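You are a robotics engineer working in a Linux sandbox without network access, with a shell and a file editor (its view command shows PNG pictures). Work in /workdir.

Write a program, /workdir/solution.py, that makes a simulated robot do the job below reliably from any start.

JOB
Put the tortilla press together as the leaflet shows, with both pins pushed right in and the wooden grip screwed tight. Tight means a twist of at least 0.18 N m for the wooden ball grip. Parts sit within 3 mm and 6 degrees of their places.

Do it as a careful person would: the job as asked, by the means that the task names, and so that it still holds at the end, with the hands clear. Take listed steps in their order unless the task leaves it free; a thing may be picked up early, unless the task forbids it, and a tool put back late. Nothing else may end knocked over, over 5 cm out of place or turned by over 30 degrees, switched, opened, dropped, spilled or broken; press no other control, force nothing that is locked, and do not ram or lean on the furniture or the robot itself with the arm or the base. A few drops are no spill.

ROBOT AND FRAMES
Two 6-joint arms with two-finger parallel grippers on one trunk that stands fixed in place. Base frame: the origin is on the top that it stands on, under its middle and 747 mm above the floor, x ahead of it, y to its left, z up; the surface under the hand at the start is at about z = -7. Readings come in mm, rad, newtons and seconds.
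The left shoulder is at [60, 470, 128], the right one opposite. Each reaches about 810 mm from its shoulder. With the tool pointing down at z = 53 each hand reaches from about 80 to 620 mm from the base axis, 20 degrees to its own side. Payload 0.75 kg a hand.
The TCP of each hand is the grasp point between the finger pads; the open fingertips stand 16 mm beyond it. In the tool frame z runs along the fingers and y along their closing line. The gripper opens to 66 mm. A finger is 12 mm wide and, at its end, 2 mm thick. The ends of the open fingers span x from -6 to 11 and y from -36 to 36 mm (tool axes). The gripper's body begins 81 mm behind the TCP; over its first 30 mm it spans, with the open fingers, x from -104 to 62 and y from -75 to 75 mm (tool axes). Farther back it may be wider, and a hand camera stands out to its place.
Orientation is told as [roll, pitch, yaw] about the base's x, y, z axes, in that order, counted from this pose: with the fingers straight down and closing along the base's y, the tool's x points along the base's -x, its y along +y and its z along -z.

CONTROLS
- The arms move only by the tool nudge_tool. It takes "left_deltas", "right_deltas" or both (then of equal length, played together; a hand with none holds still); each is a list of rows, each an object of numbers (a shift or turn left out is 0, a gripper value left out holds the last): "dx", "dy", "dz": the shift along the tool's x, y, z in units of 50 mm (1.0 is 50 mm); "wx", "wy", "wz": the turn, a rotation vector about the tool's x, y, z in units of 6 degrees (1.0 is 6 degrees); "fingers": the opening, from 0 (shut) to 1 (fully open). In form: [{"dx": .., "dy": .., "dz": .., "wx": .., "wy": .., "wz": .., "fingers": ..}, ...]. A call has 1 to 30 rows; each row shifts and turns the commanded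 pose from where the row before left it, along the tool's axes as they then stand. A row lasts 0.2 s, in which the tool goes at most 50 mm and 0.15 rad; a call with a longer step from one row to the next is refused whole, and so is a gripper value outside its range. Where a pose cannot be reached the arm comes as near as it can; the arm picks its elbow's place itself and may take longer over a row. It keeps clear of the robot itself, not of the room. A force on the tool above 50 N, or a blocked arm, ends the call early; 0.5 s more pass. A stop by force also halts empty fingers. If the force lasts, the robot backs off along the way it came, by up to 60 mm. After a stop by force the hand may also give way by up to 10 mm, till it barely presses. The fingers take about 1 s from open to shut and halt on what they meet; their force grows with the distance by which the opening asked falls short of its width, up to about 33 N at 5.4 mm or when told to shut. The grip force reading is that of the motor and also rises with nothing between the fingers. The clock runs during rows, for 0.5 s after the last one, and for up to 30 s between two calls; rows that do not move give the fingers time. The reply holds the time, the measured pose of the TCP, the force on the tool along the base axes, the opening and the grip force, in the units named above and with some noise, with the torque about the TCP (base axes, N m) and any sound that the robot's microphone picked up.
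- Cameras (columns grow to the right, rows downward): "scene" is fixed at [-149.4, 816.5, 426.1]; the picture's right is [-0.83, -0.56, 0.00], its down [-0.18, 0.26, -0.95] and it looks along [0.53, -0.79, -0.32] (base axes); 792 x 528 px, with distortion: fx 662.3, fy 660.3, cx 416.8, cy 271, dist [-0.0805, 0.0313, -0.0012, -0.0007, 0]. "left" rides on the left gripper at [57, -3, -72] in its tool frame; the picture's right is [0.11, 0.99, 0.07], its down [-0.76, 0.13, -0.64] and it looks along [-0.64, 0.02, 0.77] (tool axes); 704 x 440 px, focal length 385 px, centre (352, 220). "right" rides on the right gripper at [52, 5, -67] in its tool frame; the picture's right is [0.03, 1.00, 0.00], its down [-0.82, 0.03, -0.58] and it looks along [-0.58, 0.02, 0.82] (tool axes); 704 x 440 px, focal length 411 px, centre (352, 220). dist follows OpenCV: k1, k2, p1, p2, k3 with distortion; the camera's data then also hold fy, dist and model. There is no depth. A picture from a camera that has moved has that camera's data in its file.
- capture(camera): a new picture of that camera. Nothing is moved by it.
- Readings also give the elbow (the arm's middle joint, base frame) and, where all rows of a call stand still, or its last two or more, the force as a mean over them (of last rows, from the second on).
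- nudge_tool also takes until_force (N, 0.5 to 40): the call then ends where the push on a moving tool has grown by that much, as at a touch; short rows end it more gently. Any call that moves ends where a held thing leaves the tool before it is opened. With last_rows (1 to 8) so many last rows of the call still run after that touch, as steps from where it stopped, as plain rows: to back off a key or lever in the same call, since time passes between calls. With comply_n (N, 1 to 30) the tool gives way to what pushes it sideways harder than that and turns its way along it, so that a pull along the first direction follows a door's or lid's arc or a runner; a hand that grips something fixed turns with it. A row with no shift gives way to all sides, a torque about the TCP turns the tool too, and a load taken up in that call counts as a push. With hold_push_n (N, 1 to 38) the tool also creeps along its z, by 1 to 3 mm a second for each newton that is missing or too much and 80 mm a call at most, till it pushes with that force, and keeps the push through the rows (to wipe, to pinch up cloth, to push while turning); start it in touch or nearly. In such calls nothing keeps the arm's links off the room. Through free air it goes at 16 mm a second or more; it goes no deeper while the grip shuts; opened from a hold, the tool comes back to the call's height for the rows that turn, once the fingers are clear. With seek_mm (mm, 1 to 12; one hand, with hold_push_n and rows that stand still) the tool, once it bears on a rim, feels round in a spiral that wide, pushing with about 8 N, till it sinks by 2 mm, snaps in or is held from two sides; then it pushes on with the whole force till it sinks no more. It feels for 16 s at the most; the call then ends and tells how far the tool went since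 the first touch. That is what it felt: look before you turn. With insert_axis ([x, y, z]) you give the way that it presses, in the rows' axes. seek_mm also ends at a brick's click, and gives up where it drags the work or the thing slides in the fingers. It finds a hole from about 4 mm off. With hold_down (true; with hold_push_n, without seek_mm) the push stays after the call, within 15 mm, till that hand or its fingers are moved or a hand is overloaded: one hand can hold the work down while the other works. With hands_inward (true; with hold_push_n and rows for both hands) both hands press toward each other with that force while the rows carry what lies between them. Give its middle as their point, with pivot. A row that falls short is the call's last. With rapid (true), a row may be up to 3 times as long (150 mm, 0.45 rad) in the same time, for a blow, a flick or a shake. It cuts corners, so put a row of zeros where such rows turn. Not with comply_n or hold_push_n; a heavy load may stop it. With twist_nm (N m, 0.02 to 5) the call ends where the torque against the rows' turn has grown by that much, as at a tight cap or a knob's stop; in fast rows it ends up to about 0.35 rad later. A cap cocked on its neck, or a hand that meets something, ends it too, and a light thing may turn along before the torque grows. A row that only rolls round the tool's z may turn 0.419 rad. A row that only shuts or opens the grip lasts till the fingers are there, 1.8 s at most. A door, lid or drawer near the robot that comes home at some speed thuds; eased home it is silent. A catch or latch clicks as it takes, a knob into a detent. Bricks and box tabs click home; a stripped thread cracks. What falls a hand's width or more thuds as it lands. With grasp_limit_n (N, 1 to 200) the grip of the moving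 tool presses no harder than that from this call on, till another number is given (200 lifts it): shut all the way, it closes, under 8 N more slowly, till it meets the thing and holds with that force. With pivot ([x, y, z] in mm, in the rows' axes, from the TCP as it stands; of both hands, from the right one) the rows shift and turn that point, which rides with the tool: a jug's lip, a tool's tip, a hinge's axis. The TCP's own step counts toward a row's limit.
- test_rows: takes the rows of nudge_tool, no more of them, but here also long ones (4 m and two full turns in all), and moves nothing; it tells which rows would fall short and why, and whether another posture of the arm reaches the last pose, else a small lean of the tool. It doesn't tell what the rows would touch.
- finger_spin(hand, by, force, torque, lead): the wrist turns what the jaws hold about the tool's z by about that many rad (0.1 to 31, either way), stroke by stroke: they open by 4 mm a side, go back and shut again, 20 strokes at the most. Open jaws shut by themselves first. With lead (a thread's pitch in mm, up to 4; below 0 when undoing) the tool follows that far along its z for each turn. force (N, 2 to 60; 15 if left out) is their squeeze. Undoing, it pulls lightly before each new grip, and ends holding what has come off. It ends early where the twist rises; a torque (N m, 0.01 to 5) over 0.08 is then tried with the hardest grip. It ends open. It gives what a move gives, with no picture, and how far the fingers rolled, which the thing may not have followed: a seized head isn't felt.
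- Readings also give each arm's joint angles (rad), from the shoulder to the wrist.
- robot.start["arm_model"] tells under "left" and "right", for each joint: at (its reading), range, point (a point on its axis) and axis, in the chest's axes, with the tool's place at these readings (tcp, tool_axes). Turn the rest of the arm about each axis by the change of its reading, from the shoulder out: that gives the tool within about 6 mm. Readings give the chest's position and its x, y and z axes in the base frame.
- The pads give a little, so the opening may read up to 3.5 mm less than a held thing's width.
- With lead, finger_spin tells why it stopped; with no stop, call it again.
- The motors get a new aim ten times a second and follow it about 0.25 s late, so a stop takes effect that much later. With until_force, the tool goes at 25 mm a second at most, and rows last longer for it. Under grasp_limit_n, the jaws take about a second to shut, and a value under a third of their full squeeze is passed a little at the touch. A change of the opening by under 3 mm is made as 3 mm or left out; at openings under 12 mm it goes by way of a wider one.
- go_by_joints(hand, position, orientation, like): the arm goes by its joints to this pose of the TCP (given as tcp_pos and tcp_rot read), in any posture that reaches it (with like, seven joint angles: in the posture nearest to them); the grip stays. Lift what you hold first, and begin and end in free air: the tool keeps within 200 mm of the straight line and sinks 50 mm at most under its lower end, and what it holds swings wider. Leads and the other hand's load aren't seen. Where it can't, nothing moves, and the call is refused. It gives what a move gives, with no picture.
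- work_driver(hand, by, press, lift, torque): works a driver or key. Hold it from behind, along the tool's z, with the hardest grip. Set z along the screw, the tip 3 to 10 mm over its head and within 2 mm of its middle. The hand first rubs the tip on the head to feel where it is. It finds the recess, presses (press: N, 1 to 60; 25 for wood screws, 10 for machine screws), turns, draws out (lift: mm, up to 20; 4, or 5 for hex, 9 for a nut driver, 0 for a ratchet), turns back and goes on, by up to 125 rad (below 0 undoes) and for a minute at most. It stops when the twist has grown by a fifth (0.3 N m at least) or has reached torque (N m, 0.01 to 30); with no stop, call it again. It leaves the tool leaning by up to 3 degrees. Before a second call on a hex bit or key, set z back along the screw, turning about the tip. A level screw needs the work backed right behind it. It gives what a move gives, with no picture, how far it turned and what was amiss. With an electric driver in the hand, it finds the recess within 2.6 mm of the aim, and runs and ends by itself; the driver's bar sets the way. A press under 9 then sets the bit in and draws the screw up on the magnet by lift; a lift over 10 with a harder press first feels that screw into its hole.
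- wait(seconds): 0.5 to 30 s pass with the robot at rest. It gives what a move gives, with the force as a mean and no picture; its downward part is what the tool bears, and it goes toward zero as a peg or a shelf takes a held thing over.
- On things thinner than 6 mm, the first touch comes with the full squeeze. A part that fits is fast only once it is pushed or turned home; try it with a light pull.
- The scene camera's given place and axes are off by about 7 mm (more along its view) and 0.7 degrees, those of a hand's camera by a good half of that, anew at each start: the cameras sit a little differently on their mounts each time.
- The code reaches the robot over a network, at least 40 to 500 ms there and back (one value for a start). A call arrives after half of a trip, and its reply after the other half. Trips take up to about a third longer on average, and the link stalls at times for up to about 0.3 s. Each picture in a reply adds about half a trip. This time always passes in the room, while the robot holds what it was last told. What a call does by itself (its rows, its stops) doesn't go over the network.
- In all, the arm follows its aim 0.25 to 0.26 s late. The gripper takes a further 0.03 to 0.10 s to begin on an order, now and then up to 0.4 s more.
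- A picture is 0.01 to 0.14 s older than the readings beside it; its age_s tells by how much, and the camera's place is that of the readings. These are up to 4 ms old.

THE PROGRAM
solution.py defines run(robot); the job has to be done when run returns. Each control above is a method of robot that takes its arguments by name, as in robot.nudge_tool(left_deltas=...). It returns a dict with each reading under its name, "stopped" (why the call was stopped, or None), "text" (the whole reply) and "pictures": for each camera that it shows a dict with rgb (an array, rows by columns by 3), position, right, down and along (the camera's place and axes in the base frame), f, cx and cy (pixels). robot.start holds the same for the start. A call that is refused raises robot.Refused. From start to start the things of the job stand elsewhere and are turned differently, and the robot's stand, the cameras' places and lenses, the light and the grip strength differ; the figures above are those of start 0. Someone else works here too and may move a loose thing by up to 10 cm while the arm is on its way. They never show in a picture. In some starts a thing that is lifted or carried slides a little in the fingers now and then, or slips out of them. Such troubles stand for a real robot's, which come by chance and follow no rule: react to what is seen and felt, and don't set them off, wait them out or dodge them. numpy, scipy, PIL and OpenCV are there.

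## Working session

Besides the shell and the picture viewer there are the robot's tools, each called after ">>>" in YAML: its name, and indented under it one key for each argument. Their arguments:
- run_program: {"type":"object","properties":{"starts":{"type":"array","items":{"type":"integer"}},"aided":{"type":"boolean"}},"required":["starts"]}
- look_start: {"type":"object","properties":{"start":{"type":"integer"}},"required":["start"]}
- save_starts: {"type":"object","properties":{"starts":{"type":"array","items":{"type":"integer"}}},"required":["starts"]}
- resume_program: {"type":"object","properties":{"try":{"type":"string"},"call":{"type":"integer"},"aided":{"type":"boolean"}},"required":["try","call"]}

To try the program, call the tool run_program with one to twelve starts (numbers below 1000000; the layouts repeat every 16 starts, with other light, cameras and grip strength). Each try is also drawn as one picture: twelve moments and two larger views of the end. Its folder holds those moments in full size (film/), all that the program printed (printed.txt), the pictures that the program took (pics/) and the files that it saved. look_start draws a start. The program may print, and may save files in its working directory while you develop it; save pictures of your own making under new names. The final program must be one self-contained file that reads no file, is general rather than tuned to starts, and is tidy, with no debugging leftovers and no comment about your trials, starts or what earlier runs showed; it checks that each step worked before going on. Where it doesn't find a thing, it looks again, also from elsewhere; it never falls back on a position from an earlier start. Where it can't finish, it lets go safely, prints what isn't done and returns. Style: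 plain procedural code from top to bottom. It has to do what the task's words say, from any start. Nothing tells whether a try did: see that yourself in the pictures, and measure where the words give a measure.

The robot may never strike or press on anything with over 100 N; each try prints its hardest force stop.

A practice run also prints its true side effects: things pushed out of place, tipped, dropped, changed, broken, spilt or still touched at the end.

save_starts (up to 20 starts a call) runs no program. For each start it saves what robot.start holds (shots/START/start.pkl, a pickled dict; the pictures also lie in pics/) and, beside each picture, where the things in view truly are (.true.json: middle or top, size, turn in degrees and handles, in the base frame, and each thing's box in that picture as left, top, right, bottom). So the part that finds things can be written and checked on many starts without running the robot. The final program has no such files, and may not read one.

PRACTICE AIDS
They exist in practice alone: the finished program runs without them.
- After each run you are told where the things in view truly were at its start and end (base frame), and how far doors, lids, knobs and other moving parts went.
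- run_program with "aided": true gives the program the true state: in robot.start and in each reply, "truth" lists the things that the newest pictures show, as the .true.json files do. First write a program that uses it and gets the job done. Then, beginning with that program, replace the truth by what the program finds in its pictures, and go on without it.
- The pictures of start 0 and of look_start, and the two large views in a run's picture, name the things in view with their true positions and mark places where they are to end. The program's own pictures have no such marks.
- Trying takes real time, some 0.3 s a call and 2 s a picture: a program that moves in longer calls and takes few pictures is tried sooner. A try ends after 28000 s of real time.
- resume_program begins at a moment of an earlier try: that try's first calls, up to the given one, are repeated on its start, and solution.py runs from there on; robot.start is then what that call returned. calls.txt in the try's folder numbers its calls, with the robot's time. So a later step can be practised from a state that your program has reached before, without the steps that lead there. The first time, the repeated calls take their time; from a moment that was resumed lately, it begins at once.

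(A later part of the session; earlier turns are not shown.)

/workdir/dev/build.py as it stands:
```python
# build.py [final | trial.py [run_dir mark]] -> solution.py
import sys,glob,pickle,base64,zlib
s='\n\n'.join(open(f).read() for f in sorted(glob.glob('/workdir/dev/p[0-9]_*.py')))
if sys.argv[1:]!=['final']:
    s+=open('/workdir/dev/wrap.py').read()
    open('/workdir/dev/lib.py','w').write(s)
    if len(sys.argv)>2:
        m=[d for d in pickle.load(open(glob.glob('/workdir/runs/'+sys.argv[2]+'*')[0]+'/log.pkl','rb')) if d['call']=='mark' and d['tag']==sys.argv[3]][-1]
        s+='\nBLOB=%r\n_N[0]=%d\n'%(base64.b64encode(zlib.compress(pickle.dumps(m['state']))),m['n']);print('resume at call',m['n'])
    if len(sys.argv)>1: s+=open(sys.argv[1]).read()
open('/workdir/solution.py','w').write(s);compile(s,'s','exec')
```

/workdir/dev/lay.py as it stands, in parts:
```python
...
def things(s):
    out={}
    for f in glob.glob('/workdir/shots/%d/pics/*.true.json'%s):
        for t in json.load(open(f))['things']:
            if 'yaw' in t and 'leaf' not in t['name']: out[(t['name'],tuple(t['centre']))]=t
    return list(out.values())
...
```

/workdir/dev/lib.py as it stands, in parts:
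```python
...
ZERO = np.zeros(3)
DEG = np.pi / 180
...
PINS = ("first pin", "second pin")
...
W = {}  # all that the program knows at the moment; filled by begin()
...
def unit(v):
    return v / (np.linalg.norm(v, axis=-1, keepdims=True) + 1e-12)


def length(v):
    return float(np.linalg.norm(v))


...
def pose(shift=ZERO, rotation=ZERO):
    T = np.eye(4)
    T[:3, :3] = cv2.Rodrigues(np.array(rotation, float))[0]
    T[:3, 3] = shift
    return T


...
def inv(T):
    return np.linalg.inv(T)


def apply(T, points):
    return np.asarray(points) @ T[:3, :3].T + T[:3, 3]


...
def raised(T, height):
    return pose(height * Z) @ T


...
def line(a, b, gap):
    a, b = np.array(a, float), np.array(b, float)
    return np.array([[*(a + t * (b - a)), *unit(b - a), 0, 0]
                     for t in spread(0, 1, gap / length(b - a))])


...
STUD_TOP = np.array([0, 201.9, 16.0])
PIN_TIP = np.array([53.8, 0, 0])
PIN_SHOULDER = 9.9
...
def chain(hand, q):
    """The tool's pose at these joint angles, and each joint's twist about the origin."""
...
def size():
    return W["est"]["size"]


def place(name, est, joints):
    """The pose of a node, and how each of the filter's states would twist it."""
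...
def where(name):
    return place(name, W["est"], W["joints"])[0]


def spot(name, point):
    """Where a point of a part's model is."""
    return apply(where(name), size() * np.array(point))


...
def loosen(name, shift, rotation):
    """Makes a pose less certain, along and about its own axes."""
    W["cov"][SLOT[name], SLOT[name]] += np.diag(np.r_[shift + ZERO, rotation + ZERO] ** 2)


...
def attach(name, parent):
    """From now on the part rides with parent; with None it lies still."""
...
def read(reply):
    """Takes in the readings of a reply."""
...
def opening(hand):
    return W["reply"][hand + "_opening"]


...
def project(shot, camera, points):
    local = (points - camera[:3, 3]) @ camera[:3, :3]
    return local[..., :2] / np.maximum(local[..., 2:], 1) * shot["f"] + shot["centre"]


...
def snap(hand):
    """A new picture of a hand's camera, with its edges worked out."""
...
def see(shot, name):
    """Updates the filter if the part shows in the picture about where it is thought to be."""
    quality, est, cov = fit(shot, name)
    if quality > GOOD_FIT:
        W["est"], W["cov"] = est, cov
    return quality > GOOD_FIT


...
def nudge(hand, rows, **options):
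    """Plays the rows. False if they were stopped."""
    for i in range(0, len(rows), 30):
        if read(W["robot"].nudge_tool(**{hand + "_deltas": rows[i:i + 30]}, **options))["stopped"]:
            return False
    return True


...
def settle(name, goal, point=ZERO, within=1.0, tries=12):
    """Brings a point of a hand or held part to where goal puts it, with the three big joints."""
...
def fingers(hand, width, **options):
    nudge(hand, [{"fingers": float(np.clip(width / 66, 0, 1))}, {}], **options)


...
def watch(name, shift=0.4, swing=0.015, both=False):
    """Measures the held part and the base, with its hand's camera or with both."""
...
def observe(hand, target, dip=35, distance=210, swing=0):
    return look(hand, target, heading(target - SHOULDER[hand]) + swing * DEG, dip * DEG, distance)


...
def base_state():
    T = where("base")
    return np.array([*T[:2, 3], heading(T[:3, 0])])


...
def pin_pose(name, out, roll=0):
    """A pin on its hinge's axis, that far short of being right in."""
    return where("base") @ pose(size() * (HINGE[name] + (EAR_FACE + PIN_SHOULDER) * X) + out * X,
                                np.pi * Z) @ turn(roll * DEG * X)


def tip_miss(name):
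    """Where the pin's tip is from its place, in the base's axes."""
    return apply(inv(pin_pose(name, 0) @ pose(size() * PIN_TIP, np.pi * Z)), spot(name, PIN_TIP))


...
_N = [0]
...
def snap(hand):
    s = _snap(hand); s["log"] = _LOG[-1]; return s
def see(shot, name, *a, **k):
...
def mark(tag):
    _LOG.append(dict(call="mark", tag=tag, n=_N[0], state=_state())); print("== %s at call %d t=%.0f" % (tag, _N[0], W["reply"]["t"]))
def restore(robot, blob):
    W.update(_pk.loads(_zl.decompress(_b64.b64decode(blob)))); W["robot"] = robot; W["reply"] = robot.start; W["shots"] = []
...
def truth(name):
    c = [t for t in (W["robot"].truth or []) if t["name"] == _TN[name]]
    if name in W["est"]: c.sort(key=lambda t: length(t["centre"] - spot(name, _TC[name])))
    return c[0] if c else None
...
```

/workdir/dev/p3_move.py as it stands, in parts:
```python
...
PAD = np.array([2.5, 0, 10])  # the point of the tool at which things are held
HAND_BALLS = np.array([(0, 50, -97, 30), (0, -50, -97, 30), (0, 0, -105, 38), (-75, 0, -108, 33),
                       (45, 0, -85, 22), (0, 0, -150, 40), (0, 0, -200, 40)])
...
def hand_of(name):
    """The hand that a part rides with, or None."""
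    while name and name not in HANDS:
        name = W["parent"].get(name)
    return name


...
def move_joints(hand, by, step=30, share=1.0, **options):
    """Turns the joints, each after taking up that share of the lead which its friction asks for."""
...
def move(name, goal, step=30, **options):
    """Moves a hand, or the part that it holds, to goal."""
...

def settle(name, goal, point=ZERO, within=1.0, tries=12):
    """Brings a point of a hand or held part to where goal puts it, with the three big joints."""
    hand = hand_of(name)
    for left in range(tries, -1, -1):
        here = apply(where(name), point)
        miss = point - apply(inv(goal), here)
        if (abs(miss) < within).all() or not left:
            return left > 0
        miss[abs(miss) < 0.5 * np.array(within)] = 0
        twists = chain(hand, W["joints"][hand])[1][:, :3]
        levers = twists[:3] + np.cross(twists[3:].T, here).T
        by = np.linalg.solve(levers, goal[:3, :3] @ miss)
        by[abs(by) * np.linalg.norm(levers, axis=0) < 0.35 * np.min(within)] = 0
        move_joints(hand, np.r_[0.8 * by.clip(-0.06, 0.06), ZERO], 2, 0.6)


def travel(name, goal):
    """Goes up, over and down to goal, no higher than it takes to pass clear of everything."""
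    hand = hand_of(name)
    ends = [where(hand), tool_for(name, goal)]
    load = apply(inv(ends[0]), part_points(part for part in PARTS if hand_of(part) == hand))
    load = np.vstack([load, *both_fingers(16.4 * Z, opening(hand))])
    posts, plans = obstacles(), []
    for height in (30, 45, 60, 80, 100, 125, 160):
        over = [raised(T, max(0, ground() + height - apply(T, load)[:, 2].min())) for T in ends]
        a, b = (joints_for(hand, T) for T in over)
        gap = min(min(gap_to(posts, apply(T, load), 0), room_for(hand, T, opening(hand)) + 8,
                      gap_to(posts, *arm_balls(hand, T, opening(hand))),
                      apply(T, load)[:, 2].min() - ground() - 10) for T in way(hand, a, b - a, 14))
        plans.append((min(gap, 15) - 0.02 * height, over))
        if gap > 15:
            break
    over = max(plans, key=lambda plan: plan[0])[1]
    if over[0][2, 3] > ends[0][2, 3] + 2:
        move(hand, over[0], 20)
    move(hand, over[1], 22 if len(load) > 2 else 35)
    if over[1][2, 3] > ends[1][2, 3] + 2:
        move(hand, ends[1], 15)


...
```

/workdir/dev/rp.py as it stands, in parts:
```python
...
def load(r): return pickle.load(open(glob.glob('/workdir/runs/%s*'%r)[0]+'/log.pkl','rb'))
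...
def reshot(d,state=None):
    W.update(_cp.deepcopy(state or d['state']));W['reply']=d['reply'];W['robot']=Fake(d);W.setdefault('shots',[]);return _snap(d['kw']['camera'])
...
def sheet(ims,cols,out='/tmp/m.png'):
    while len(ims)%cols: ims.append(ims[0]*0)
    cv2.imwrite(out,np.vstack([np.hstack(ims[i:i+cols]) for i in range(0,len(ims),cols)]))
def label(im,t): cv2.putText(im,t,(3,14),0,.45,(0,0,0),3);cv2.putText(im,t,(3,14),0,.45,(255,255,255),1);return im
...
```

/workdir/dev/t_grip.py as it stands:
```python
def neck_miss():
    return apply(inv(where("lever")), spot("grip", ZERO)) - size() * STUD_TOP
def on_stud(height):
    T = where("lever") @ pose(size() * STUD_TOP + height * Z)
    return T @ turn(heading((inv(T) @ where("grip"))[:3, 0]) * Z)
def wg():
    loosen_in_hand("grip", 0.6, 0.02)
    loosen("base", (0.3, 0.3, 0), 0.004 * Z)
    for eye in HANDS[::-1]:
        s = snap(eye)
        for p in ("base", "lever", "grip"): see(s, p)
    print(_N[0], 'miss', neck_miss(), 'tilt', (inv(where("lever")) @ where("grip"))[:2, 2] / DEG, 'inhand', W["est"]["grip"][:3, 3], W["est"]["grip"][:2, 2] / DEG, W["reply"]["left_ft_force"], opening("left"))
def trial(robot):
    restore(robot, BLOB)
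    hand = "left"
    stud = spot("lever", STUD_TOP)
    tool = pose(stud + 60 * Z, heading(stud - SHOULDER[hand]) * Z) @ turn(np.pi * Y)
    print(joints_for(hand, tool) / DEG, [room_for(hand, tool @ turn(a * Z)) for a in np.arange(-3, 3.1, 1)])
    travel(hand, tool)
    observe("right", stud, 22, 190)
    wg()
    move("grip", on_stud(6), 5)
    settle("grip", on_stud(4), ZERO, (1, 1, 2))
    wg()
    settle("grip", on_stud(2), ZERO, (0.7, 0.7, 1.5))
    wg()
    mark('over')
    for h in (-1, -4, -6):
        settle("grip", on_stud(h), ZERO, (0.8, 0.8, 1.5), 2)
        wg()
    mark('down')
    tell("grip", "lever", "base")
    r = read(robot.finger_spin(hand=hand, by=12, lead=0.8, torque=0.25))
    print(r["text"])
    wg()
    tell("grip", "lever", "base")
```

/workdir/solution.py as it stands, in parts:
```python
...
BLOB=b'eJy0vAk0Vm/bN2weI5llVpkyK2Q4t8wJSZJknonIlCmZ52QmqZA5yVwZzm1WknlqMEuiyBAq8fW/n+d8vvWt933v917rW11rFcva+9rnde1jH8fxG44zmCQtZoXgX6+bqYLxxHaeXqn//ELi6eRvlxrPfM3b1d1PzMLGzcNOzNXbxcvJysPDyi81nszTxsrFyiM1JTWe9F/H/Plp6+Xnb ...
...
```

View /tmp/m.png

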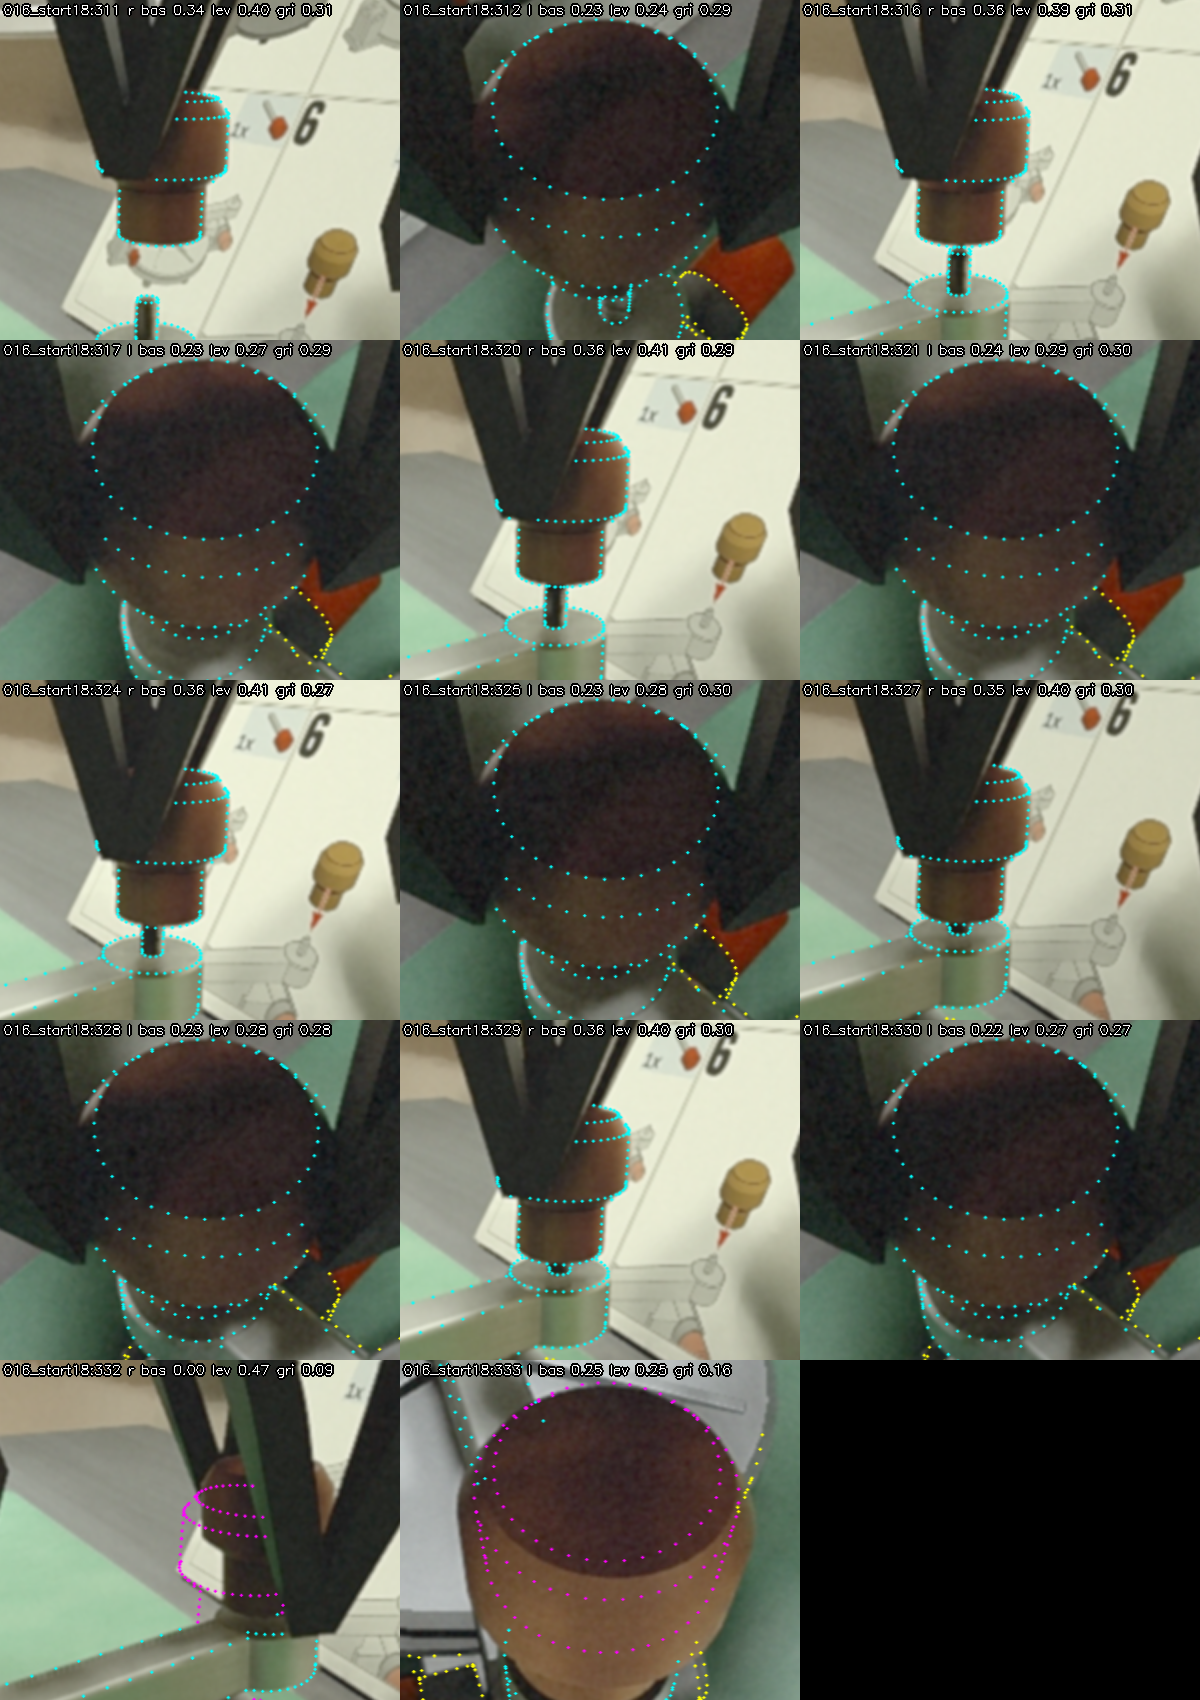

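```bash
cd /workdir; python3 - <<'EOF'
s=open('dev/t_grip.py').read()
s=s[:s.index('def trial')]+'''
def tq(): return np.round(where("left")[:3, :3].T @ W["reply"]["left_ft_torque"], 3).tolist()
def roll(by, rate=0.4, **o):
    n = int(np.ceil(abs(by) / rate))
    return nudge("left", [{"wz": by / n / (6 * DEG)}] * n, **o)
def tr():
    snap("right"); t = truth("grip"); b = truth("base")
    print('   true', t and (t["centre"], t["yaw"], t["tilt"], t["foot_top_z"]), b and (b["centre"], b["yaw"]))
def trial(robot):
    restore(robot, BLOB)
    hand = "left"
    observe("right", spot("lever", STUD_TOP), 22, 250)
    for h in (-8, -9):
        settle("grip", on_stud(h), ZERO, (0.8, 0.8, 1.0), 1)
        wg()
    attach("grip", "lever")
    for stroke in range(7):
        ok = roll(2.7 - W["joints"][hand][5], 0.2, twist_nm=0.1)
        print(_N[0], 'stroke', stroke, ok, W["joints"][hand][5], tq(), W["reply"]["left_ft_force"], opening(hand), W["reply"]["left_grip_force"])
        tr()
        if not ok: break
        fingers(hand, 50)
        loosen("grip", (0.5, 0.5, 1.5), 0.02)
        s = snap("right"); see(s, "lever"); see(s, "grip"); print('    neck', neck_miss())
        roll(-2.7 - W["joints"][hand][5])
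        goal = where(hand); goal[:3, 3] = spot("grip", 30 * Z)
        settle(hand, goal, ZERO, (1, 1, 2), 6)
        fingers(hand, 0, grasp_limit_n=12)
        mark("stroke %d" % stroke)
    for i in range(10):
        roll(0.015)
        print(_N[0], 'creep', round(W["joints"][hand][5], 3), tq(), W["reply"]["left_ft_force"])
    tr()
'''
open('dev/t_grip.py','w').write(s)
EOF
python3 dev/build.py dev/t_grip.py 016_start18 "down"
```

```text
resume at call 330
```

>>> resume_program:
  try: "016_start18"
  call: 330
  aided: true

```text
start 18: the program ran to its end; ended at 709 s after 53 calls; force stops 0; side effects: press knob is still touched; picture: runs/017_start18/film.png
truly, at the start (base frame, mm): tortilla press base middle [255.0, 41.0, 40.0], turned -100.0 degrees; press top plate middle [318.0, 270.0, 21.0], turned 157.0 degrees; hinge pin middle [173.0, -305.0, 17.0], turned 46.0 degrees; press lever middle [256.0, -132.0, 26.0], turned -62.0 degrees; hinge pin middle [313.0, -302.0, 17.0], turned -2.0 degrees; wooden ball grip middle [414.0, 377.0, 26.0], turned -169.0 degrees
truly, at the end (base frame, mm): tortilla press base middle [256.0, 44.0, 40.0], turned -98.0 degrees; press top plate middle [270.0, 46.0, 41.0], turned -100.0 degrees; hinge pin middle [157.0, 46.0, 62.0], turned -97.0 degrees; press lever middle [261.0, 45.0, 66.0], turned -97.0 degrees; hinge pin middle [353.0, 20.0, 37.0], turned -98.0 degrees; wooden ball grip middle [361.0, 33.0, 86.0], turned 124.0 degrees; green drying board middle [264.0, 46.0, 11.0], turned -101.0 degrees; tortilla press leaflet middle [525.0, -15.0, 131.0], turned -102.0 degrees
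335 miss [-0.2 -0.2 -7.2] tilt [-1.1 -0. ] inhand [-3.   0.4 34.7] [ 1.5 -0.9] [-3.1, 3.4, 2.3] 30.6
338 miss [ 0.3 -0.2 -7.1] tilt [-1.4 -0.3] inhand [-3.2  0.3 34.6] [ 1.9 -0.9] [-0.5, -0.2, 4.8] 30.6
339 stroke 0 True 2.6864859142718727 [-0.02, 0.119, -0.072] [-1.5, 2.6, 0.4] 30.6 33.5
   true ([361.0, 35.0, 90.0], -17.0, 0, [71.0, 108.0]) ([256.0, 44.0, 40.0], -98.0)
    neck [-0.6 -1.3 -7.4]
== stroke 0 at call 345 t=624
346 stroke 1 True 2.686229587181879 [0.046, 0.073, -0.094] [-1.4, 2.0, 0.8] 30.9 10.3
   true ([361.0, 33.0, 89.0], 34.0, 1, [70.0, 108.0]) ([256.0, 44.0, 40.0], -98.0)
    neck [-0.4 -0.9 -8.4]
== stroke 1 at call 351 t=642
352 stroke 2 True 2.677930540433922 [0.023, 0.073, -0.084] [-2.0, 4.6, 0.4] 31.2 9.9
   true ([361.0, 33.0, 88.0], 88.0, 2, [69.0, 107.0]) ([256.0, 44.0, 40.0], -98.0)
    neck [-0.6 -1.  -9.5]
== stroke 2 at call 357 t=658
358 stroke 3 True 2.6844414274437294 [0.136, -0.016, -0.056] [-0.4, -0.6, -0.1] 31.2 9.5
   true ([361.0, 32.0, 87.0], 141.0, 1, [68.0, 106.0]) ([256.0, 44.0, 40.0], -98.0)
    neck [ -0.1  -1.  -10.7]
== stroke 3 at call 364 t=675
365 stroke 4 True 2.686736728350315 [0.037, -0.056, -0.06] [-1.6, 2.9, -0.4] 31.2 9.9
   true ([362.0, 33.0, 86.0], -168.0, 2, [67.0, 105.0]) ([256.0, 44.0, 40.0], -98.0)
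    neck [ -0.2  -1.  -11.2]
== stroke 4 at call 370 t=692
  [371] stopped in row 11 (left hand): the torque grew by the amount asked; the commanded pose is now the measured one
371 stroke 5 False -0.8787011185539637 [0.096, -0.019, 0.113] [-2.5, 3.9, 1.1] 31.2 10.1
   true ([361.0, 33.0, 86.0], 125.0, 0, [68.0, 104.0]) ([256.0, 44.0, 40.0], -98.0)
373 creep -0.884 [0.006, 0.026, -0.139] [-0.4, 1.1, 0.6]
374 creep -0.872 [0.126, 0.001, -0.156] [-2.0, 1.9, 0.0]
375 creep -0.855 [-0.004, -0.011, -0.211] [0.2, -2.0, 1.1]
376 creep -0.846 [0.008, 0.037, -0.179] [2.8, -4.8, 1.0]
377 creep -0.824 [0.091, -0.079, -0.26] [-0.4, -0.4, 0.1]
378 creep -0.811 [-0.076, 0.067, -0.201] [2.1, -3.6, 0.3]
379 creep -0.794 [0.038, 0.004, -0.219] [0.6, -1.0, 0.1]
380 creep -0.775 [0.014, 0.047, -0.208] [0.3, -0.5, -0.2]
381 creep -0.761 [-0.026, 0.06, -0.139] [3.5, -7.0, 4.1]
382 creep -0.752 [0.104, -0.02, -0.197] [-1.2, 0.6, -0.5]
   true ([361.0, 33.0, 86.0], 124.0, 0, [68.0, 104.0]) ([256.0, 44.0, 40.0], -98.0)
== end at call 383 t=708
cpu 2 s
```

```bash
cd /workdir; python3 - <<'EOF'
s=open('dev/t_grip.py').read()
s=s[:s.index('def trial')]+'''
def trial(robot):
    restore(robot, BLOB)
    hand = "left"
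    fingers(hand, 0, grasp_limit_n=200)
    q0, cmd = W["joints"][hand][5], 0
    for i in range(36):
        d = 0.015 if i < 24 else 0.04
        roll(d); cmd += d
        a = tq()[2]; read(robot.wait(seconds=0.5))
        print(_N[0], 'creep', round(W["joints"][hand][5] - q0, 3), 'lag', round(cmd + q0 - W["joints"][hand][5], 3), a, tq()[2], W["reply"]["left_ft_force"], W["reply"]["left_grip_force"])
        if i % 6 == 5: tr()
    print(W["reply"]["text"][:400])
'''
open('dev/t_grip.py','w').write(s)
EOF
python3 dev/build.py dev/t_grip.py 017_start18 "end"
```

```text
resume at call 383
```

>>> resume_program:
  try: "017_start18"
  call: 383
  aided: true

```text
start 18: the program ran to its end; ended at 806 s after 79 calls; force stops 0; side effects: press knob is still touched; picture: runs/018_start18/film.png
truly, at the start (base frame, mm): tortilla press base middle [255.0, 41.0, 40.0], turned -100.0 degrees; press top plate middle [318.0, 270.0, 21.0], turned 157.0 degrees; hinge pin middle [173.0, -305.0, 17.0], turned 46.0 degrees; press lever middle [256.0, -132.0, 26.0], turned -62.0 degrees; hinge pin middle [313.0, -302.0, 17.0], turned -2.0 degrees; wooden ball grip middle [414.0, 377.0, 26.0], turned -169.0 degrees
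truly, at the end (base frame, mm): tortilla press base middle [256.0, 44.0, 40.0], turned -98.0 degrees; press top plate middle [270.0, 46.0, 41.0], turned -100.0 degrees; hinge pin middle [157.0, 47.0, 62.0], turned -97.0 degrees; press lever middle [262.0, 44.0, 66.0], turned -97.0 degrees; hinge pin middle [352.0, 21.0, 37.0], turned -99.0 degrees; wooden ball grip middle [361.0, 32.0, 86.0], turned 124.0 degrees; green drying board middle [264.0, 46.0, 11.0], turned -101.0 degrees; tortilla press leaflet middle [525.0, -15.0, 131.0], turned -102.0 degrees
9 -0.238 [2.2, -4.1, 0.1] 30.6
407 creep 0.162 lag 0.003 -0.32 -0.268 [1.8, -2.9, 0.8] 30.9
409 creep 0.182 lag -0.002 -0.397 -0.322 [4.6, -7.6, 4.6] 30.4
   true ([361.0, 34.0, 86.0], 124.0, 0, [68.0, 104.0]) ([256.0, 44.0, 40.0], -98.0)
412 creep 0.189 lag 0.006 -0.337 -0.268 [-2.3, 4.0, -0.8] 30.0
414 creep 0.201 lag 0.009 -0.447 -0.417 [0.2, -0.8, -0.6] 30.6
416 creep 0.22 lag 0.005 -0.481 -0.318 [-2.1, 0.2, -0.8] 30.4
418 creep 0.234 lag 0.006 -0.527 -0.547 [-4.2, 2.4, 0.1] 30.3
420 creep 0.247 lag 0.008 -0.569 -0.5 [-2.9, 2.0, -0.2] 30.5
422 creep 0.26 lag 0.01 -0.53 -0.549 [1.3, -3.1, -0.7] 30.6
   true ([361.0, 34.0, 87.0], 124.0, 1, [69.0, 105.0]) ([256.0, 44.0, 40.0], -98.0)
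425 creep 0.274 lag 0.011 -0.588 -0.557 [-2.8, 1.9, 0.0] 30.9
427 creep 0.288 lag 0.012 -0.629 -0.559 [-0.5, -1.4, 0.2] 31.1
429 creep 0.307 lag 0.008 -0.488 -0.488 [0.8, -1.7, -0.3] 30.2
431 creep 0.323 lag 0.007 -0.471 -0.48 [-0.8, -2.7, -0.3] 30.3
433 creep 0.337 lag 0.008 -0.519 -0.461 [-0.9, -2.2, 0.2] 30.9
435 creep 0.352 lag 0.008 -0.465 -0.447 [-3.0, 3.0, 0.5] 30.7
   true ([361.0, 35.0, 86.0], 125.0, 0, [68.0, 104.0]) ([256.0, 44.0, 40.0], -98.0)
438 creep 0.392 lag 0.008 -0.418 -0.39 [-2.7, 2.1, 0.8] 30.8
440 creep 0.437 lag 0.003 -0.407 -0.326 [-2.8, 4.0, 0.2] 31.1
442 creep 0.477 lag 0.003 -0.325 -0.288 [-4.3, 3.8, 0.4] 30.1
444 creep 0.519 lag 0.001 -0.267 -0.237 [-1.8, 2.2, -0.1] 30.5
446 creep 0.556 lag 0.004 -0.357 -0.33 [-2.6, 2.1, 1.4] 30.4
448 creep 0.592 lag 0.008 -0.398 -0.389 [-0.2, -0.8, 0.1] 30.2
   true ([361.0, 34.0, 87.0], 124.0, 0, [68.0, 105.0]) ([256.0, 44.0, 40.0], -98.0)
451 creep 0.632 lag 0.008 -0.528 -0.368 [-0.2, -1.4, 0.7] 30.7
453 creep 0.669 lag 0.011 -0.56 -0.541 [-0.2, -0.4, 0.6] 30.3
455 creep 0.709 lag 0.011 -0.51 -0.478 [3.0, -6.3, 1.3] 30.5
457 creep 0.756 lag 0.004 -0.449 -0.48 [0.6, -3.9, -1.1] 30.7
459 creep 0.796 lag 0.004 -0.419 -0.39 [0.8, -2.4, 1.4] 31.2
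461 creep 0.839 lag 0.001 -0.348 -0.331 [0.2, -2.7, -0.1] 30.3
   true ([361.0, 32.0, 86.0], 124.0, 1, [67.0, 105.0]) ([256.0, 44.0, 40.0], -98.0)
t: 805.5
left_tcp_pos: [363.8, 36.4, 96.8]
left_tcp_rot: [-0.056, 0.073, -1.031]
left_ft_force: [0.2, -2.7, -0.1]
left_mean force: [0.52, -2.35, 0.34]
left_ft_torque: [-0.01, -0.04, 0.33]
left_opening: 30.6
left_grip_force: 30.3
left_joint angles: [0.941, 0.735, 0.0, 0.885, 0.049, 1.599, -0.089]
left_elbow: [205.0, 272.0, 311.0]
right_tcp_pos: [252.8, -69.3, 167.8]
right_tcp_rot: [-0.016, -0.864, 
== end at call 462 t=806
cpu 1 s
```

```bash
cd /workdir; head -16 runs/018_start18/printed.txt; python3 dev/rp.py 3 018_start18:397@352x220,436@352x220,462@352x220 017_start18:334,372@352x220
```

```text
386 creep 0.009 lag 0.006 -0.432 -0.452 [0.3, -2.4, 0.3] 31.6
388 creep 0.028 lag 0.002 -0.411 -0.289 [4.7, -8.0, 4.9] 31.0
390 creep 0.038 lag 0.007 -0.405 -0.416 [-4.1, 2.8, 0.0] 30.3
392 creep 0.058 lag 0.002 -0.378 -0.327 [-0.4, -1.6, -0.4] 30.6
394 creep 0.07 lag 0.005 -0.388 -0.368 [0.0, -1.7, -0.2] 31.2
396 creep 0.092 lag -0.002 -0.307 -0.279 [4.5, -7.4, 4.1] 30.7
   true ([361.0, 33.0, 86.0], 124.0, 0, [68.0, 104.0]) ([256.0, 44.0, 40.0], -98.0)
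399 creep 0.101 lag 0.004 -0.384 -0.356 [-2.3, 0.8, 0.1] 31.0
401 creep 0.126 lag -0.006 -0.281 -0.241 [-1.3, 1.6, -0.6] 31.3
403 creep 0.137 lag -0.002 -0.288 -0.29 [1.8, -2.8, -0.4] 30.8
405 creep 0.151 lag -0.001 -0.29 -0.238 [2.2, -4.1, 0.1] 30.6
407 creep 0.162 lag 0.003 -0.32 -0.268 [1.8, -2.9, 0.8] 30.9
409 creep 0.182 lag -0.002 -0.397 -0.322 [4.6, -7.6, 4.6] 30.4
   true ([361.0, 34.0, 86.0], 124.0, 0, [68.0, 104.0]) ([256.0, 44.0, 40.0], -98.0)
412 creep 0.189 lag 0.006 -0.337 -0.268 [-2.3, 4.0, -0.8] 30.0
414 creep 0.201 lag 0.009 -0.447 -0.417 [0.2, -0.8, -0.6] 30.6
```

View /tmp/m.png

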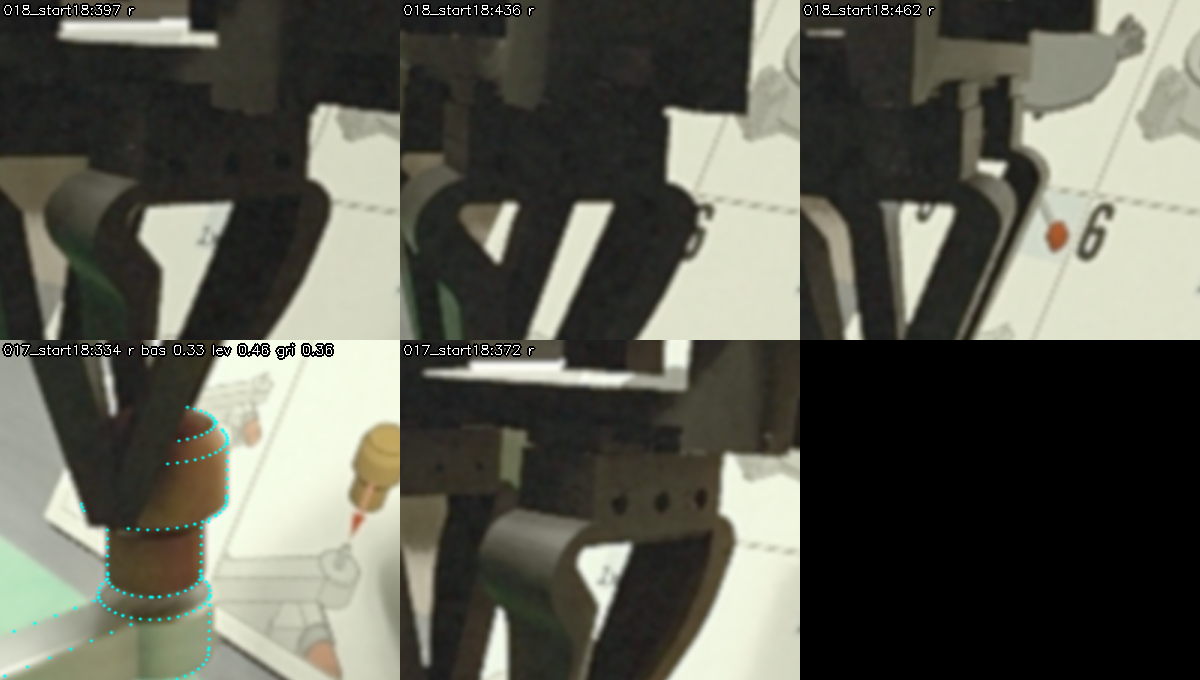

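```bash
cd /workdir; python3 - <<'EOF'
s=open('dev/p3_move.py').read()
a=s.index('def settle');b=s.index('def travel')
s=s[:a]+'''def levers(hand, point, joints):
    """How a point that rides with the hand moves as each of these joints turns."""
    twists = chain(hand, W["joints"][hand] + W["est"][hand + " joints"])[1][:, joints]
    return twists[:3] + np.cross(twists[3:].T, point).T


def settle(name, goal, point=ZERO, within=1.0, tries=12, joints=BIG_JOINTS):
    """Brings a point of a hand or held part to where goal puts it, step by step."""
    hand = hand_of(name)
    for left in range(tries, -1, -1):
        here = apply(where(name), point)
        miss = point - apply(inv(goal), here)
        if (abs(miss) < within).all() or not left:
            return (abs(miss) < within).all()
        miss[abs(miss) < 0.5 * np.array(within)] = 0
        arms, by = levers(hand, here, joints), np.zeros(6)
        turns = np.linalg.lstsq(arms, goal[:3, :3] @ miss, rcond=None)[0]
        by[joints] = turns * (abs(turns) * np.linalg.norm(arms, axis=0) > 0.35 * np.min(within))
        move_joints(hand, 0.8 * by.clip(-0.06, 0.06), 2, 0.6)


'''+s[b:]
s=s.replace('''HAND_BALLS = ''','''BIG_JOINTS = [0, 1, 2]
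SMOOTH_JOINTS = [0, 4]  # waist and wrist stick less than shoulder and elbow
HAND_BALLS = ''',1)
open('dev/p3_move.py','w').write(s)
EOF
cat > dev/t_pin.py <<'EOF'

def enter(name, roll, smooth):
    hand, free, tip = hand_of(name), size() * (PIN_TIP[0] - PIN_SHOULDER), size() * PIN_TIP
    mouth = pin_pose(name, free) @ pose(tip)
    normal = unit(np.cross(*levers(hand, mouth[:3, 3], SMOOTH_JOINTS).T))
    ahead = unit(mouth[:3, 0] - Z * (mouth[:3, 0] @ normal) / normal[2])
    if smooth: mouth[:3, :3] = np.c_[ahead, np.cross(normal, ahead), normal]
    at = lambda d: mouth @ pose(d * X - tip)
    n0 = _N[0]
    settle(name, at(-6), tip, (2.5, 2.5, 1.5))
    watch(name)
    trace = []
    ok = settle(name, at(-6), tip, (3, 3, 0.6))
    trace.append(apply(inv(mouth), spot(name, PIN_TIP)))
    n1 = _N[0]
    J = SMOOTH_JOINTS if smooth else BIG_JOINTS
    settle(name, at(-2.5), tip, (1.2, 0.7, 9 if smooth else 0.8), 6, J)
    trace.append(apply(inv(mouth), spot(name, PIN_TIP)))
    for i in range(5):
        settle(name, at(trace[-1][0] + 3), tip, (0.5, 0.5, 9 if smooth else 0.8), 1, J)
        trace.append(apply(inv(mouth), spot(name, PIN_TIP)))
        if trace[-1][0] > 3: break
    watch(name, 0.8, 0.03)
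    print(smooth, n0, n1 - n0, _N[0] - n1, *trace, '->', tip_miss(name) - free * X, base_state() / [1, 1, DEG])
def trial(robot):
    restore(robot, BLOB)
    name = [p for p in PINS if hand_of(p)][0]
    hand, free, tip = hand_of(name), size() * (PIN_TIP[0] - PIN_SHOULDER), size() * PIN_TIP
    roll = 0
    travel(name, raised(pin_pose(name, free + 14, roll), 3))
    watch(name, 1.5, 0.04)
    print(W["joints"][hand] / DEG, where("base")[:3, :3].T @ levers(hand, spot(name, PIN_TIP), [0, 1, 2, 4]))
    for i in range(12):
        move(name, pin_pose(name, free + 9, roll), 5)
        enter(name, roll, i % 2 == 0)
        move(name, pin_pose(name, free + 20, roll), 5)
EOF
python3 dev/build.py dev/t_pin.py 014_start0 "first pin held"
```

```text
resume at call 152
```

>>> resume_program:
  try: "014_start0"
  call: 152
  aided: true

```text
start 0: the program ran to its end; ended at 607 s after 212 calls; force stops 0; side effects: press pin0 is still touched; picture: runs/019_start0/film.png
truly, at the start (base frame, mm): tortilla press base middle [298.0, -46.0, 34.0], turned -80.0 degrees; press top plate middle [251.0, 152.0, 15.0], turned 121.0 degrees; hinge pin middle [330.0, -316.0, 17.0], turned -80.0 degrees; press lever middle [335.0, -199.0, 22.0], turned 102.0 degrees; hinge pin middle [422.0, -388.0, 11.0], turned -157.0 degrees; wooden ball grip middle [351.0, 332.0, 20.0], turned -158.0 degrees; green drying board middle [313.0, -43.0, 5.0], turned -80.0 degrees
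truly, at the end (base frame, mm): tortilla press base middle [296.0, -34.0, 34.0], turned -67.0 degrees; press top plate middle [308.0, -29.0, 34.0], turned -67.0 degrees; hinge pin middle [409.0, -56.0, 30.0], turned -67.0 degrees; press lever middle [335.0, -198.0, 22.0], turned 102.0 degrees; wooden ball grip middle [350.0, 332.0, 20.0], turned -158.0 degrees; green drying board middle [313.0, -43.0, 5.0], turned -80.0 degrees; tortilla press leaflet middle [567.0, 38.0, 125.0], turned -80.0 degrees
[ 38.7  26.5  91.4  22.8  50.1 -74.3] [[-397.8   42.8  159.2   55.4]
 [-343.2  -78.6 -292.5 -218.1]
 [   0.  -513.4 -328.4  -37.6]]
True 157 3 8 [-5.1 -0.2 -0.4] [-1.8  0.5 -0.3] [-1.8  1.1 -1.2] [-0.7 -2.6 -1.3] [ 0.3 -2.8 -1.4] [ 0.5 -2.1 -1.5] [ 3.3 -1.  -1.8] -> [ 0.8 -0.1 -1.3] [287.5 -43.9 -78.4]
False 170 2 12 [-7.  -0.1 -0.4] [-2.3 -0.5  1.7] [-2.7 -1.3  0.6] [-1.2 -0.7 -0.8] [-0.8 -1.5 -0.8] [-0.5 -3.1 -0.6] [-0.4 -2.8 -0.7] -> [ 2.   1.9 -0.8] [287.6 -43.2 -77.9]
True 186 10 11 [-6.  -0.  -0.5] [-3.   0.2 -0.6] [-1.7 -0.9 -0.7] [-1.7 -1.1 -0.8] [-1.3 -2.7 -0.9] [-1.1 -3.  -1. ] [ 0.5  0.5 -1.2] -> [ 1.9 -0.8 -1. ] [287.4 -42.3 -77.1]
False 209 14 9 [-5.3 -0.3  0.2] [-2.9  0.2 -0. ] [-1.1 -0.1  0.6] [ 0.3 -1.   0.4] [ 1.5 -0.8  1. ] [ 3.1 -1.4  0.3] -> [-1.4  0.1  1.6] [287.5 -41.8 -76.5]
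True 234 6 10 [-7.  -2.2 -0.1] [-1.3  1.2 -0.4] [ 0.8  0.2 -0.3] [ 0.8  0.1 -0.4] [ 4.3  0.3 -0.8] -> [ 0.1 -1.4 -0.7] [288.4 -40.6 -75. ]
False 252 11 6 [-5.3  0.9  0.3] [-1.8 -0.1  0.4] [ 0.9 -1.7  3.4] [ 3.3 -0.7  1.9] -> [-1.7  0.3  2. ] [288.4 -39.8 -74.5]
True 271 2 11 [-7.2 -1.4  0.1] [-4.1 -1.4 -0.6] [-1.9 -1.4 -0.8] [ 0.5 -1.7 -0.4] [ 1.4  0.1 -1.1] [ 7.1  1.7 -1.5] -> [ 0.  -2.  -1.2] [288.3 -37.1 -72.2]
False 286 6 6 [-6.4 -1.   0.4] [-2.1  0.3 -0. ] [-0.1  3.5 -0.8] [2.6 1.  2.2] [ 3.9 -0.2  1.4] -> [-1.8 -0.5  2.3] [288.4 -36.2 -71.4]
True 300 7 8 [-4.   1.7 -0.2] [-1.5 -0.2 -0.4] [ 1.6 -1.3 -0.5] [ 2.5 -1.5  0.1] [ 8.1 -0.3  1.3] -> [-3.5 -0.4  1.6] [288.4 -34.3 -70.1]
False 317 8 11 [-4.1  0.3  0.5] [-3.6 -0.6 -0.7] [-2.4 -3.1 -0.1] [-2.2 -3.1  0.1] [-2.1 -3.2  0. ] [-2.1 -3.2  0. ] [-1.9 -3.1 -0. ] -> [-1.5  0.   2. ] [291.1 -35.3 -71.1]
True 338 6 5 [-3.6 -0.9  0.3] [-3.1  0.6  0.4] [1.9 0.5 0.9] [1.9 0.5 0.9] [5.3 0.  0.8] -> [-2.2 -0.7  2.2] [291.7 -34.4 -69.9]
False 351 2 10 [-6.7 -1.4 -0. ] [-1.4  2.9 -0.4] [-0.1  0.7 -0.9] [ 2.5 -0.2  0.1] [5.2 0.1 0.7] -> [ 0.2  0.3 -0.4] [291.2 -33.  -68.2]
== end at call 364 t=607
cpu 5 s
```

```bash
cd /workdir; python3 dev/rp.py 5 019_start0:168,184,207,232,250,269,284,298,315,336,349,363
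```

```text
(no output)
```

View /tmp/m.png

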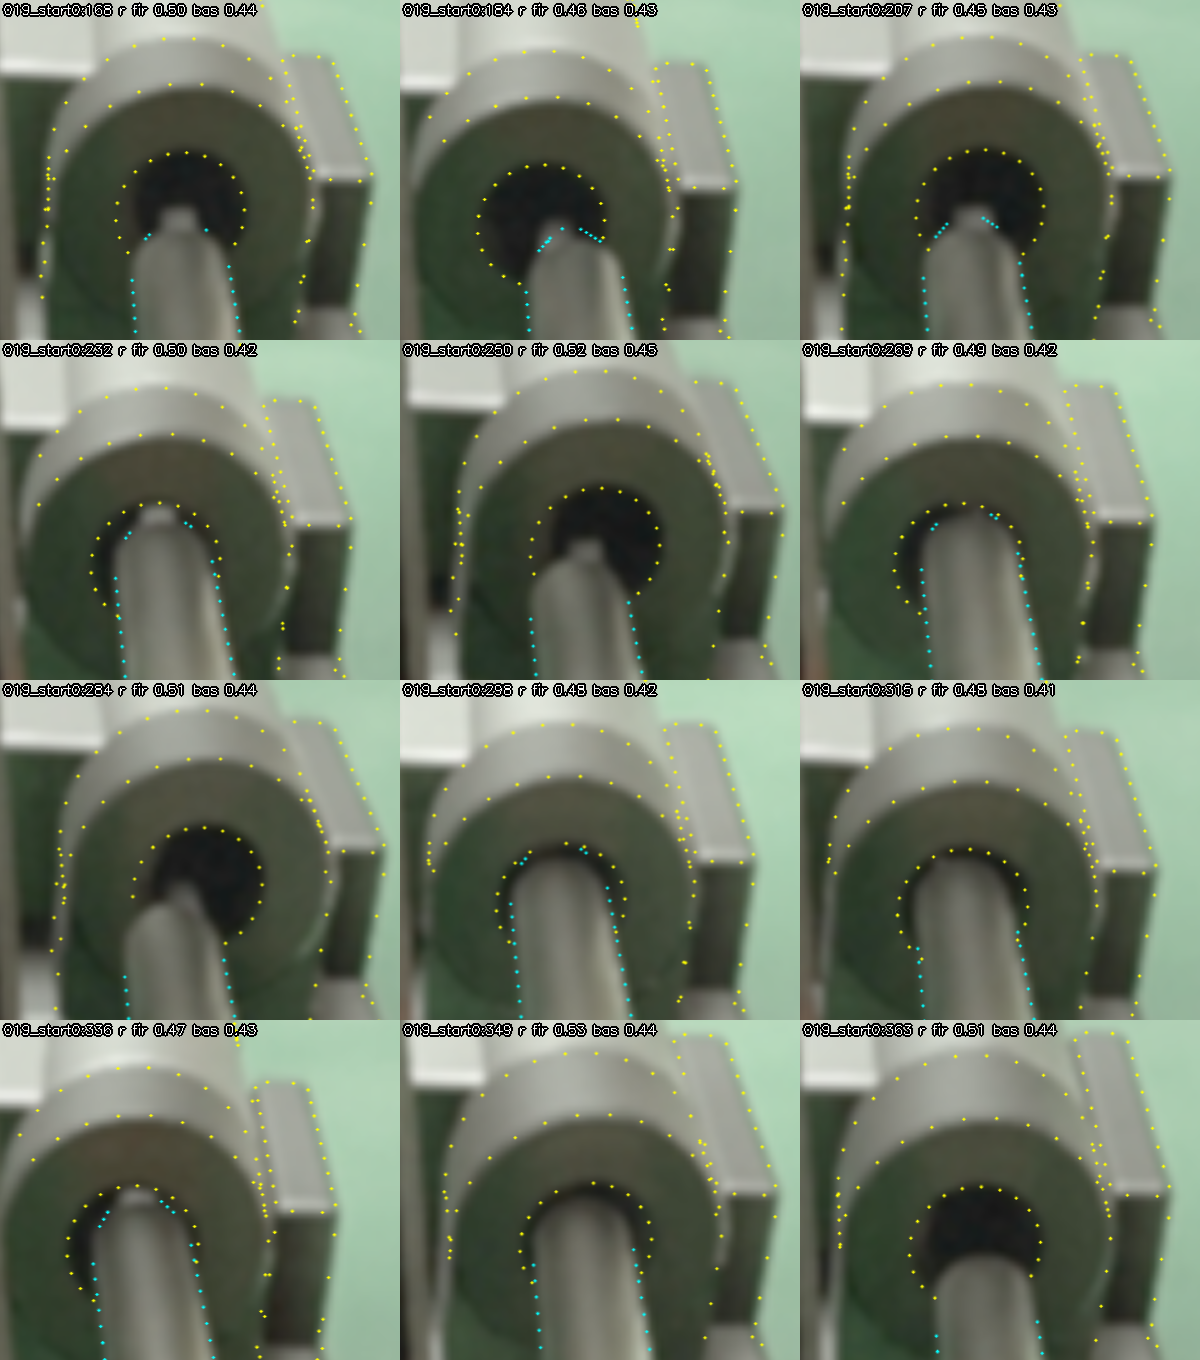

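```bash
cd /workdir; cat > dev/o_tip.py <<'EOF'
from rp import *
ims=[]
for r in ('014_start0','014_start18','011_start18','012_start18','013_start18'):
  for d in load(r):
    if d['call']!='capture': continue
    st=d['state']
    for p in PINS:
        f=[f for f in d['fits'] if f['name']==p and f['ok']]
        if not f or f[-1]['parent'].get(p)==d['kw']['camera']: continue
        s=reshot(d);est=f[-1]['est'];W['parent']=f[-1]['parent']
        cam=place(s['hand']+' camera',est,s['joints'])[0];T=place(p,est,s['joints'])[0]
        sight=unit(apply(T,40*X)-cam[:3,3]);side=unit(np.cross(sight,T[:3,0]))
        u,v=np.meshgrid(np.arange(-12,60,.1),np.arange(-10,10,.1))
        P=T[:3,3]+est['size']*(u[...,None]*T[:3,0]+v[...,None]*side)
        raw=np.float32(cv2.imdecode(d['picture']['rgb'],1))
        im=cv2.remap(raw,project(s,cam,P).astype(np.float32),None,cv2.INTER_CUBIC).clip(0,255)
        im=np.ascontiguousarray(((im[:,:,::-1]/255)**.6*255).astype(np.uint8))
        for x in (-8.9,8.9,48.5,53.8): cv2.line(im,(int(x*10+120),0),(int(x*10+120),30),(0,255,255))
        for y in (-3.1,3.1): cv2.line(im,(690,int(100+10*y)),(720,int(100+10*y)),(0,255,255))
        ims.append(label(im,'%s:%d %.0f mm ang %.0f size %.3f'%(r,d['n'],length(T[:3,3]-cam[:3,3]),np.degrees(np.arccos(sight@T[:3,0])),est['size'])))
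sheet(ims[:12],2)
from lay import things
for s in range(16): print(s,[(t['name'][-4:],t['size']) for t in things(s) if 'board' not in t['name']])
EOF
cd dev; python3 o_tip.py | cut -c1-230 | sed 's/\.0//g'
```

```text
0 [('base', [162, 223, 62]), ('late', [158, 185, 25]), (' pin', [63, 18, 18]), ('ever', [26, 222, 25]), (' pin', [63, 18, 18]), ('grip', [32, 32, 36])]
1 [('base', [163, 225, 63]), ('late', [159, 186, 25]), (' pin', [64, 18, 18]), ('ever', [26, 224, 25]), (' pin', [64, 18, 18]), ('grip', [32, 32, 36])]
2 [('base', [165, 228, 64]), ('late', [161, 188, 25]), (' pin', [65, 18, 18]), ('ever', [26, 227, 25]), (' pin', [65, 18, 18]), ('grip', [32, 32, 36])]
3 [('base', [173, 238, 67]), ('late', [169, 197, 26]), (' pin', [67, 19, 19]), ('ever', [27, 237, 27]), (' pin', [67, 19, 19]), ('grip', [34, 34, 38])]
4 [('base', [175, 241, 67]), ('late', [171, 200, 27]), (' pin', [68, 19, 19]), ('ever', [28, 240, 27]), (' pin', [68, 19, 19]), ('grip', [34, 34, 38])]
5 [('base', [160, 220, 62]), ('late', [156, 182, 24]), (' pin', [62, 18, 18]), ('ever', [25, 219, 25]), (' pin', [62, 18, 18]), ('grip', [31, 31, 35])]
6 [('base', [169, 232, 65]), ('late', [164, 192, 26]), (' pin', [66, 18, 18]), ('ever', [27, 231, 26]), (' pin', [66, 18, 18]), ('grip', [33, 33, 37])]
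7 [('base', [176, 243, 68]), ('late', [172, 201, 27]), (' pin', [69, 19, 19]), ('ever', [28, 242, 27]), (' pin', [69, 19, 19]), ('grip', [34, 34, 39])]
8 [('base', [160, 220, 61]), ('late', [156, 182, 24]), (' pin', [62, 18, 18]), ('ever', [25, 219, 25]), (' pin', [62, 18, 18]), ('grip', [31, 31, 35])]
9 [('base', [162, 223, 62]), ('late', [158, 185, 25]), (' pin', [63, 18, 18]), ('ever', [26, 222, 25]), (' pin', [63, 18, 18]), ('grip', [32, 32, 36])]
10 [('base', [170, 235, 66]), ('late', [166, 194, 26]), (' pin', [66, 19, 19]), ('ever', [27, 234, 26]), (' pin', [66, 19, 19]), ('grip', [33, 33, 37])]
11 [('base', [173, 238, 67]), ('late', [168, 197, 26]), (' pin', [67, 19, 19]), ('ever', [27, 237, 27]), (' pin', [67, 19, 19]), ('grip', [34, 34, 38])]
12 [('base', [168, 232, 65]), ('late', [164, 192, 26]), (' pin', [66, 18, 18]), ('ever', [27, 231, 26]), (' pin', [66, 18, 18]), ('grip', [33, 33, 37])]
13 [('base', [162, 223, 62]), ('late', [158, 184, 25]), (' pin', [63, 18, 18]), ('ever', [26, 222, 25]), (' pin', [63, 18, 18]), ('grip', [32, 32, 35])]
14 [('base', [171, 236, 66]), ('late', [167, 195, 26]), (' pin', [67, 19, 19]), ('ever', [27, 235, 26]), (' pin', [67, 19, 19]), ('grip', [33, 33, 38])]
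15 [('base', [157, 216, 60]), ('late', [153, 179, 24]), (' pin', [61, 17, 17]), ('ever', [25, 215, 24]), (' pin', [61, 17, 17])]
```

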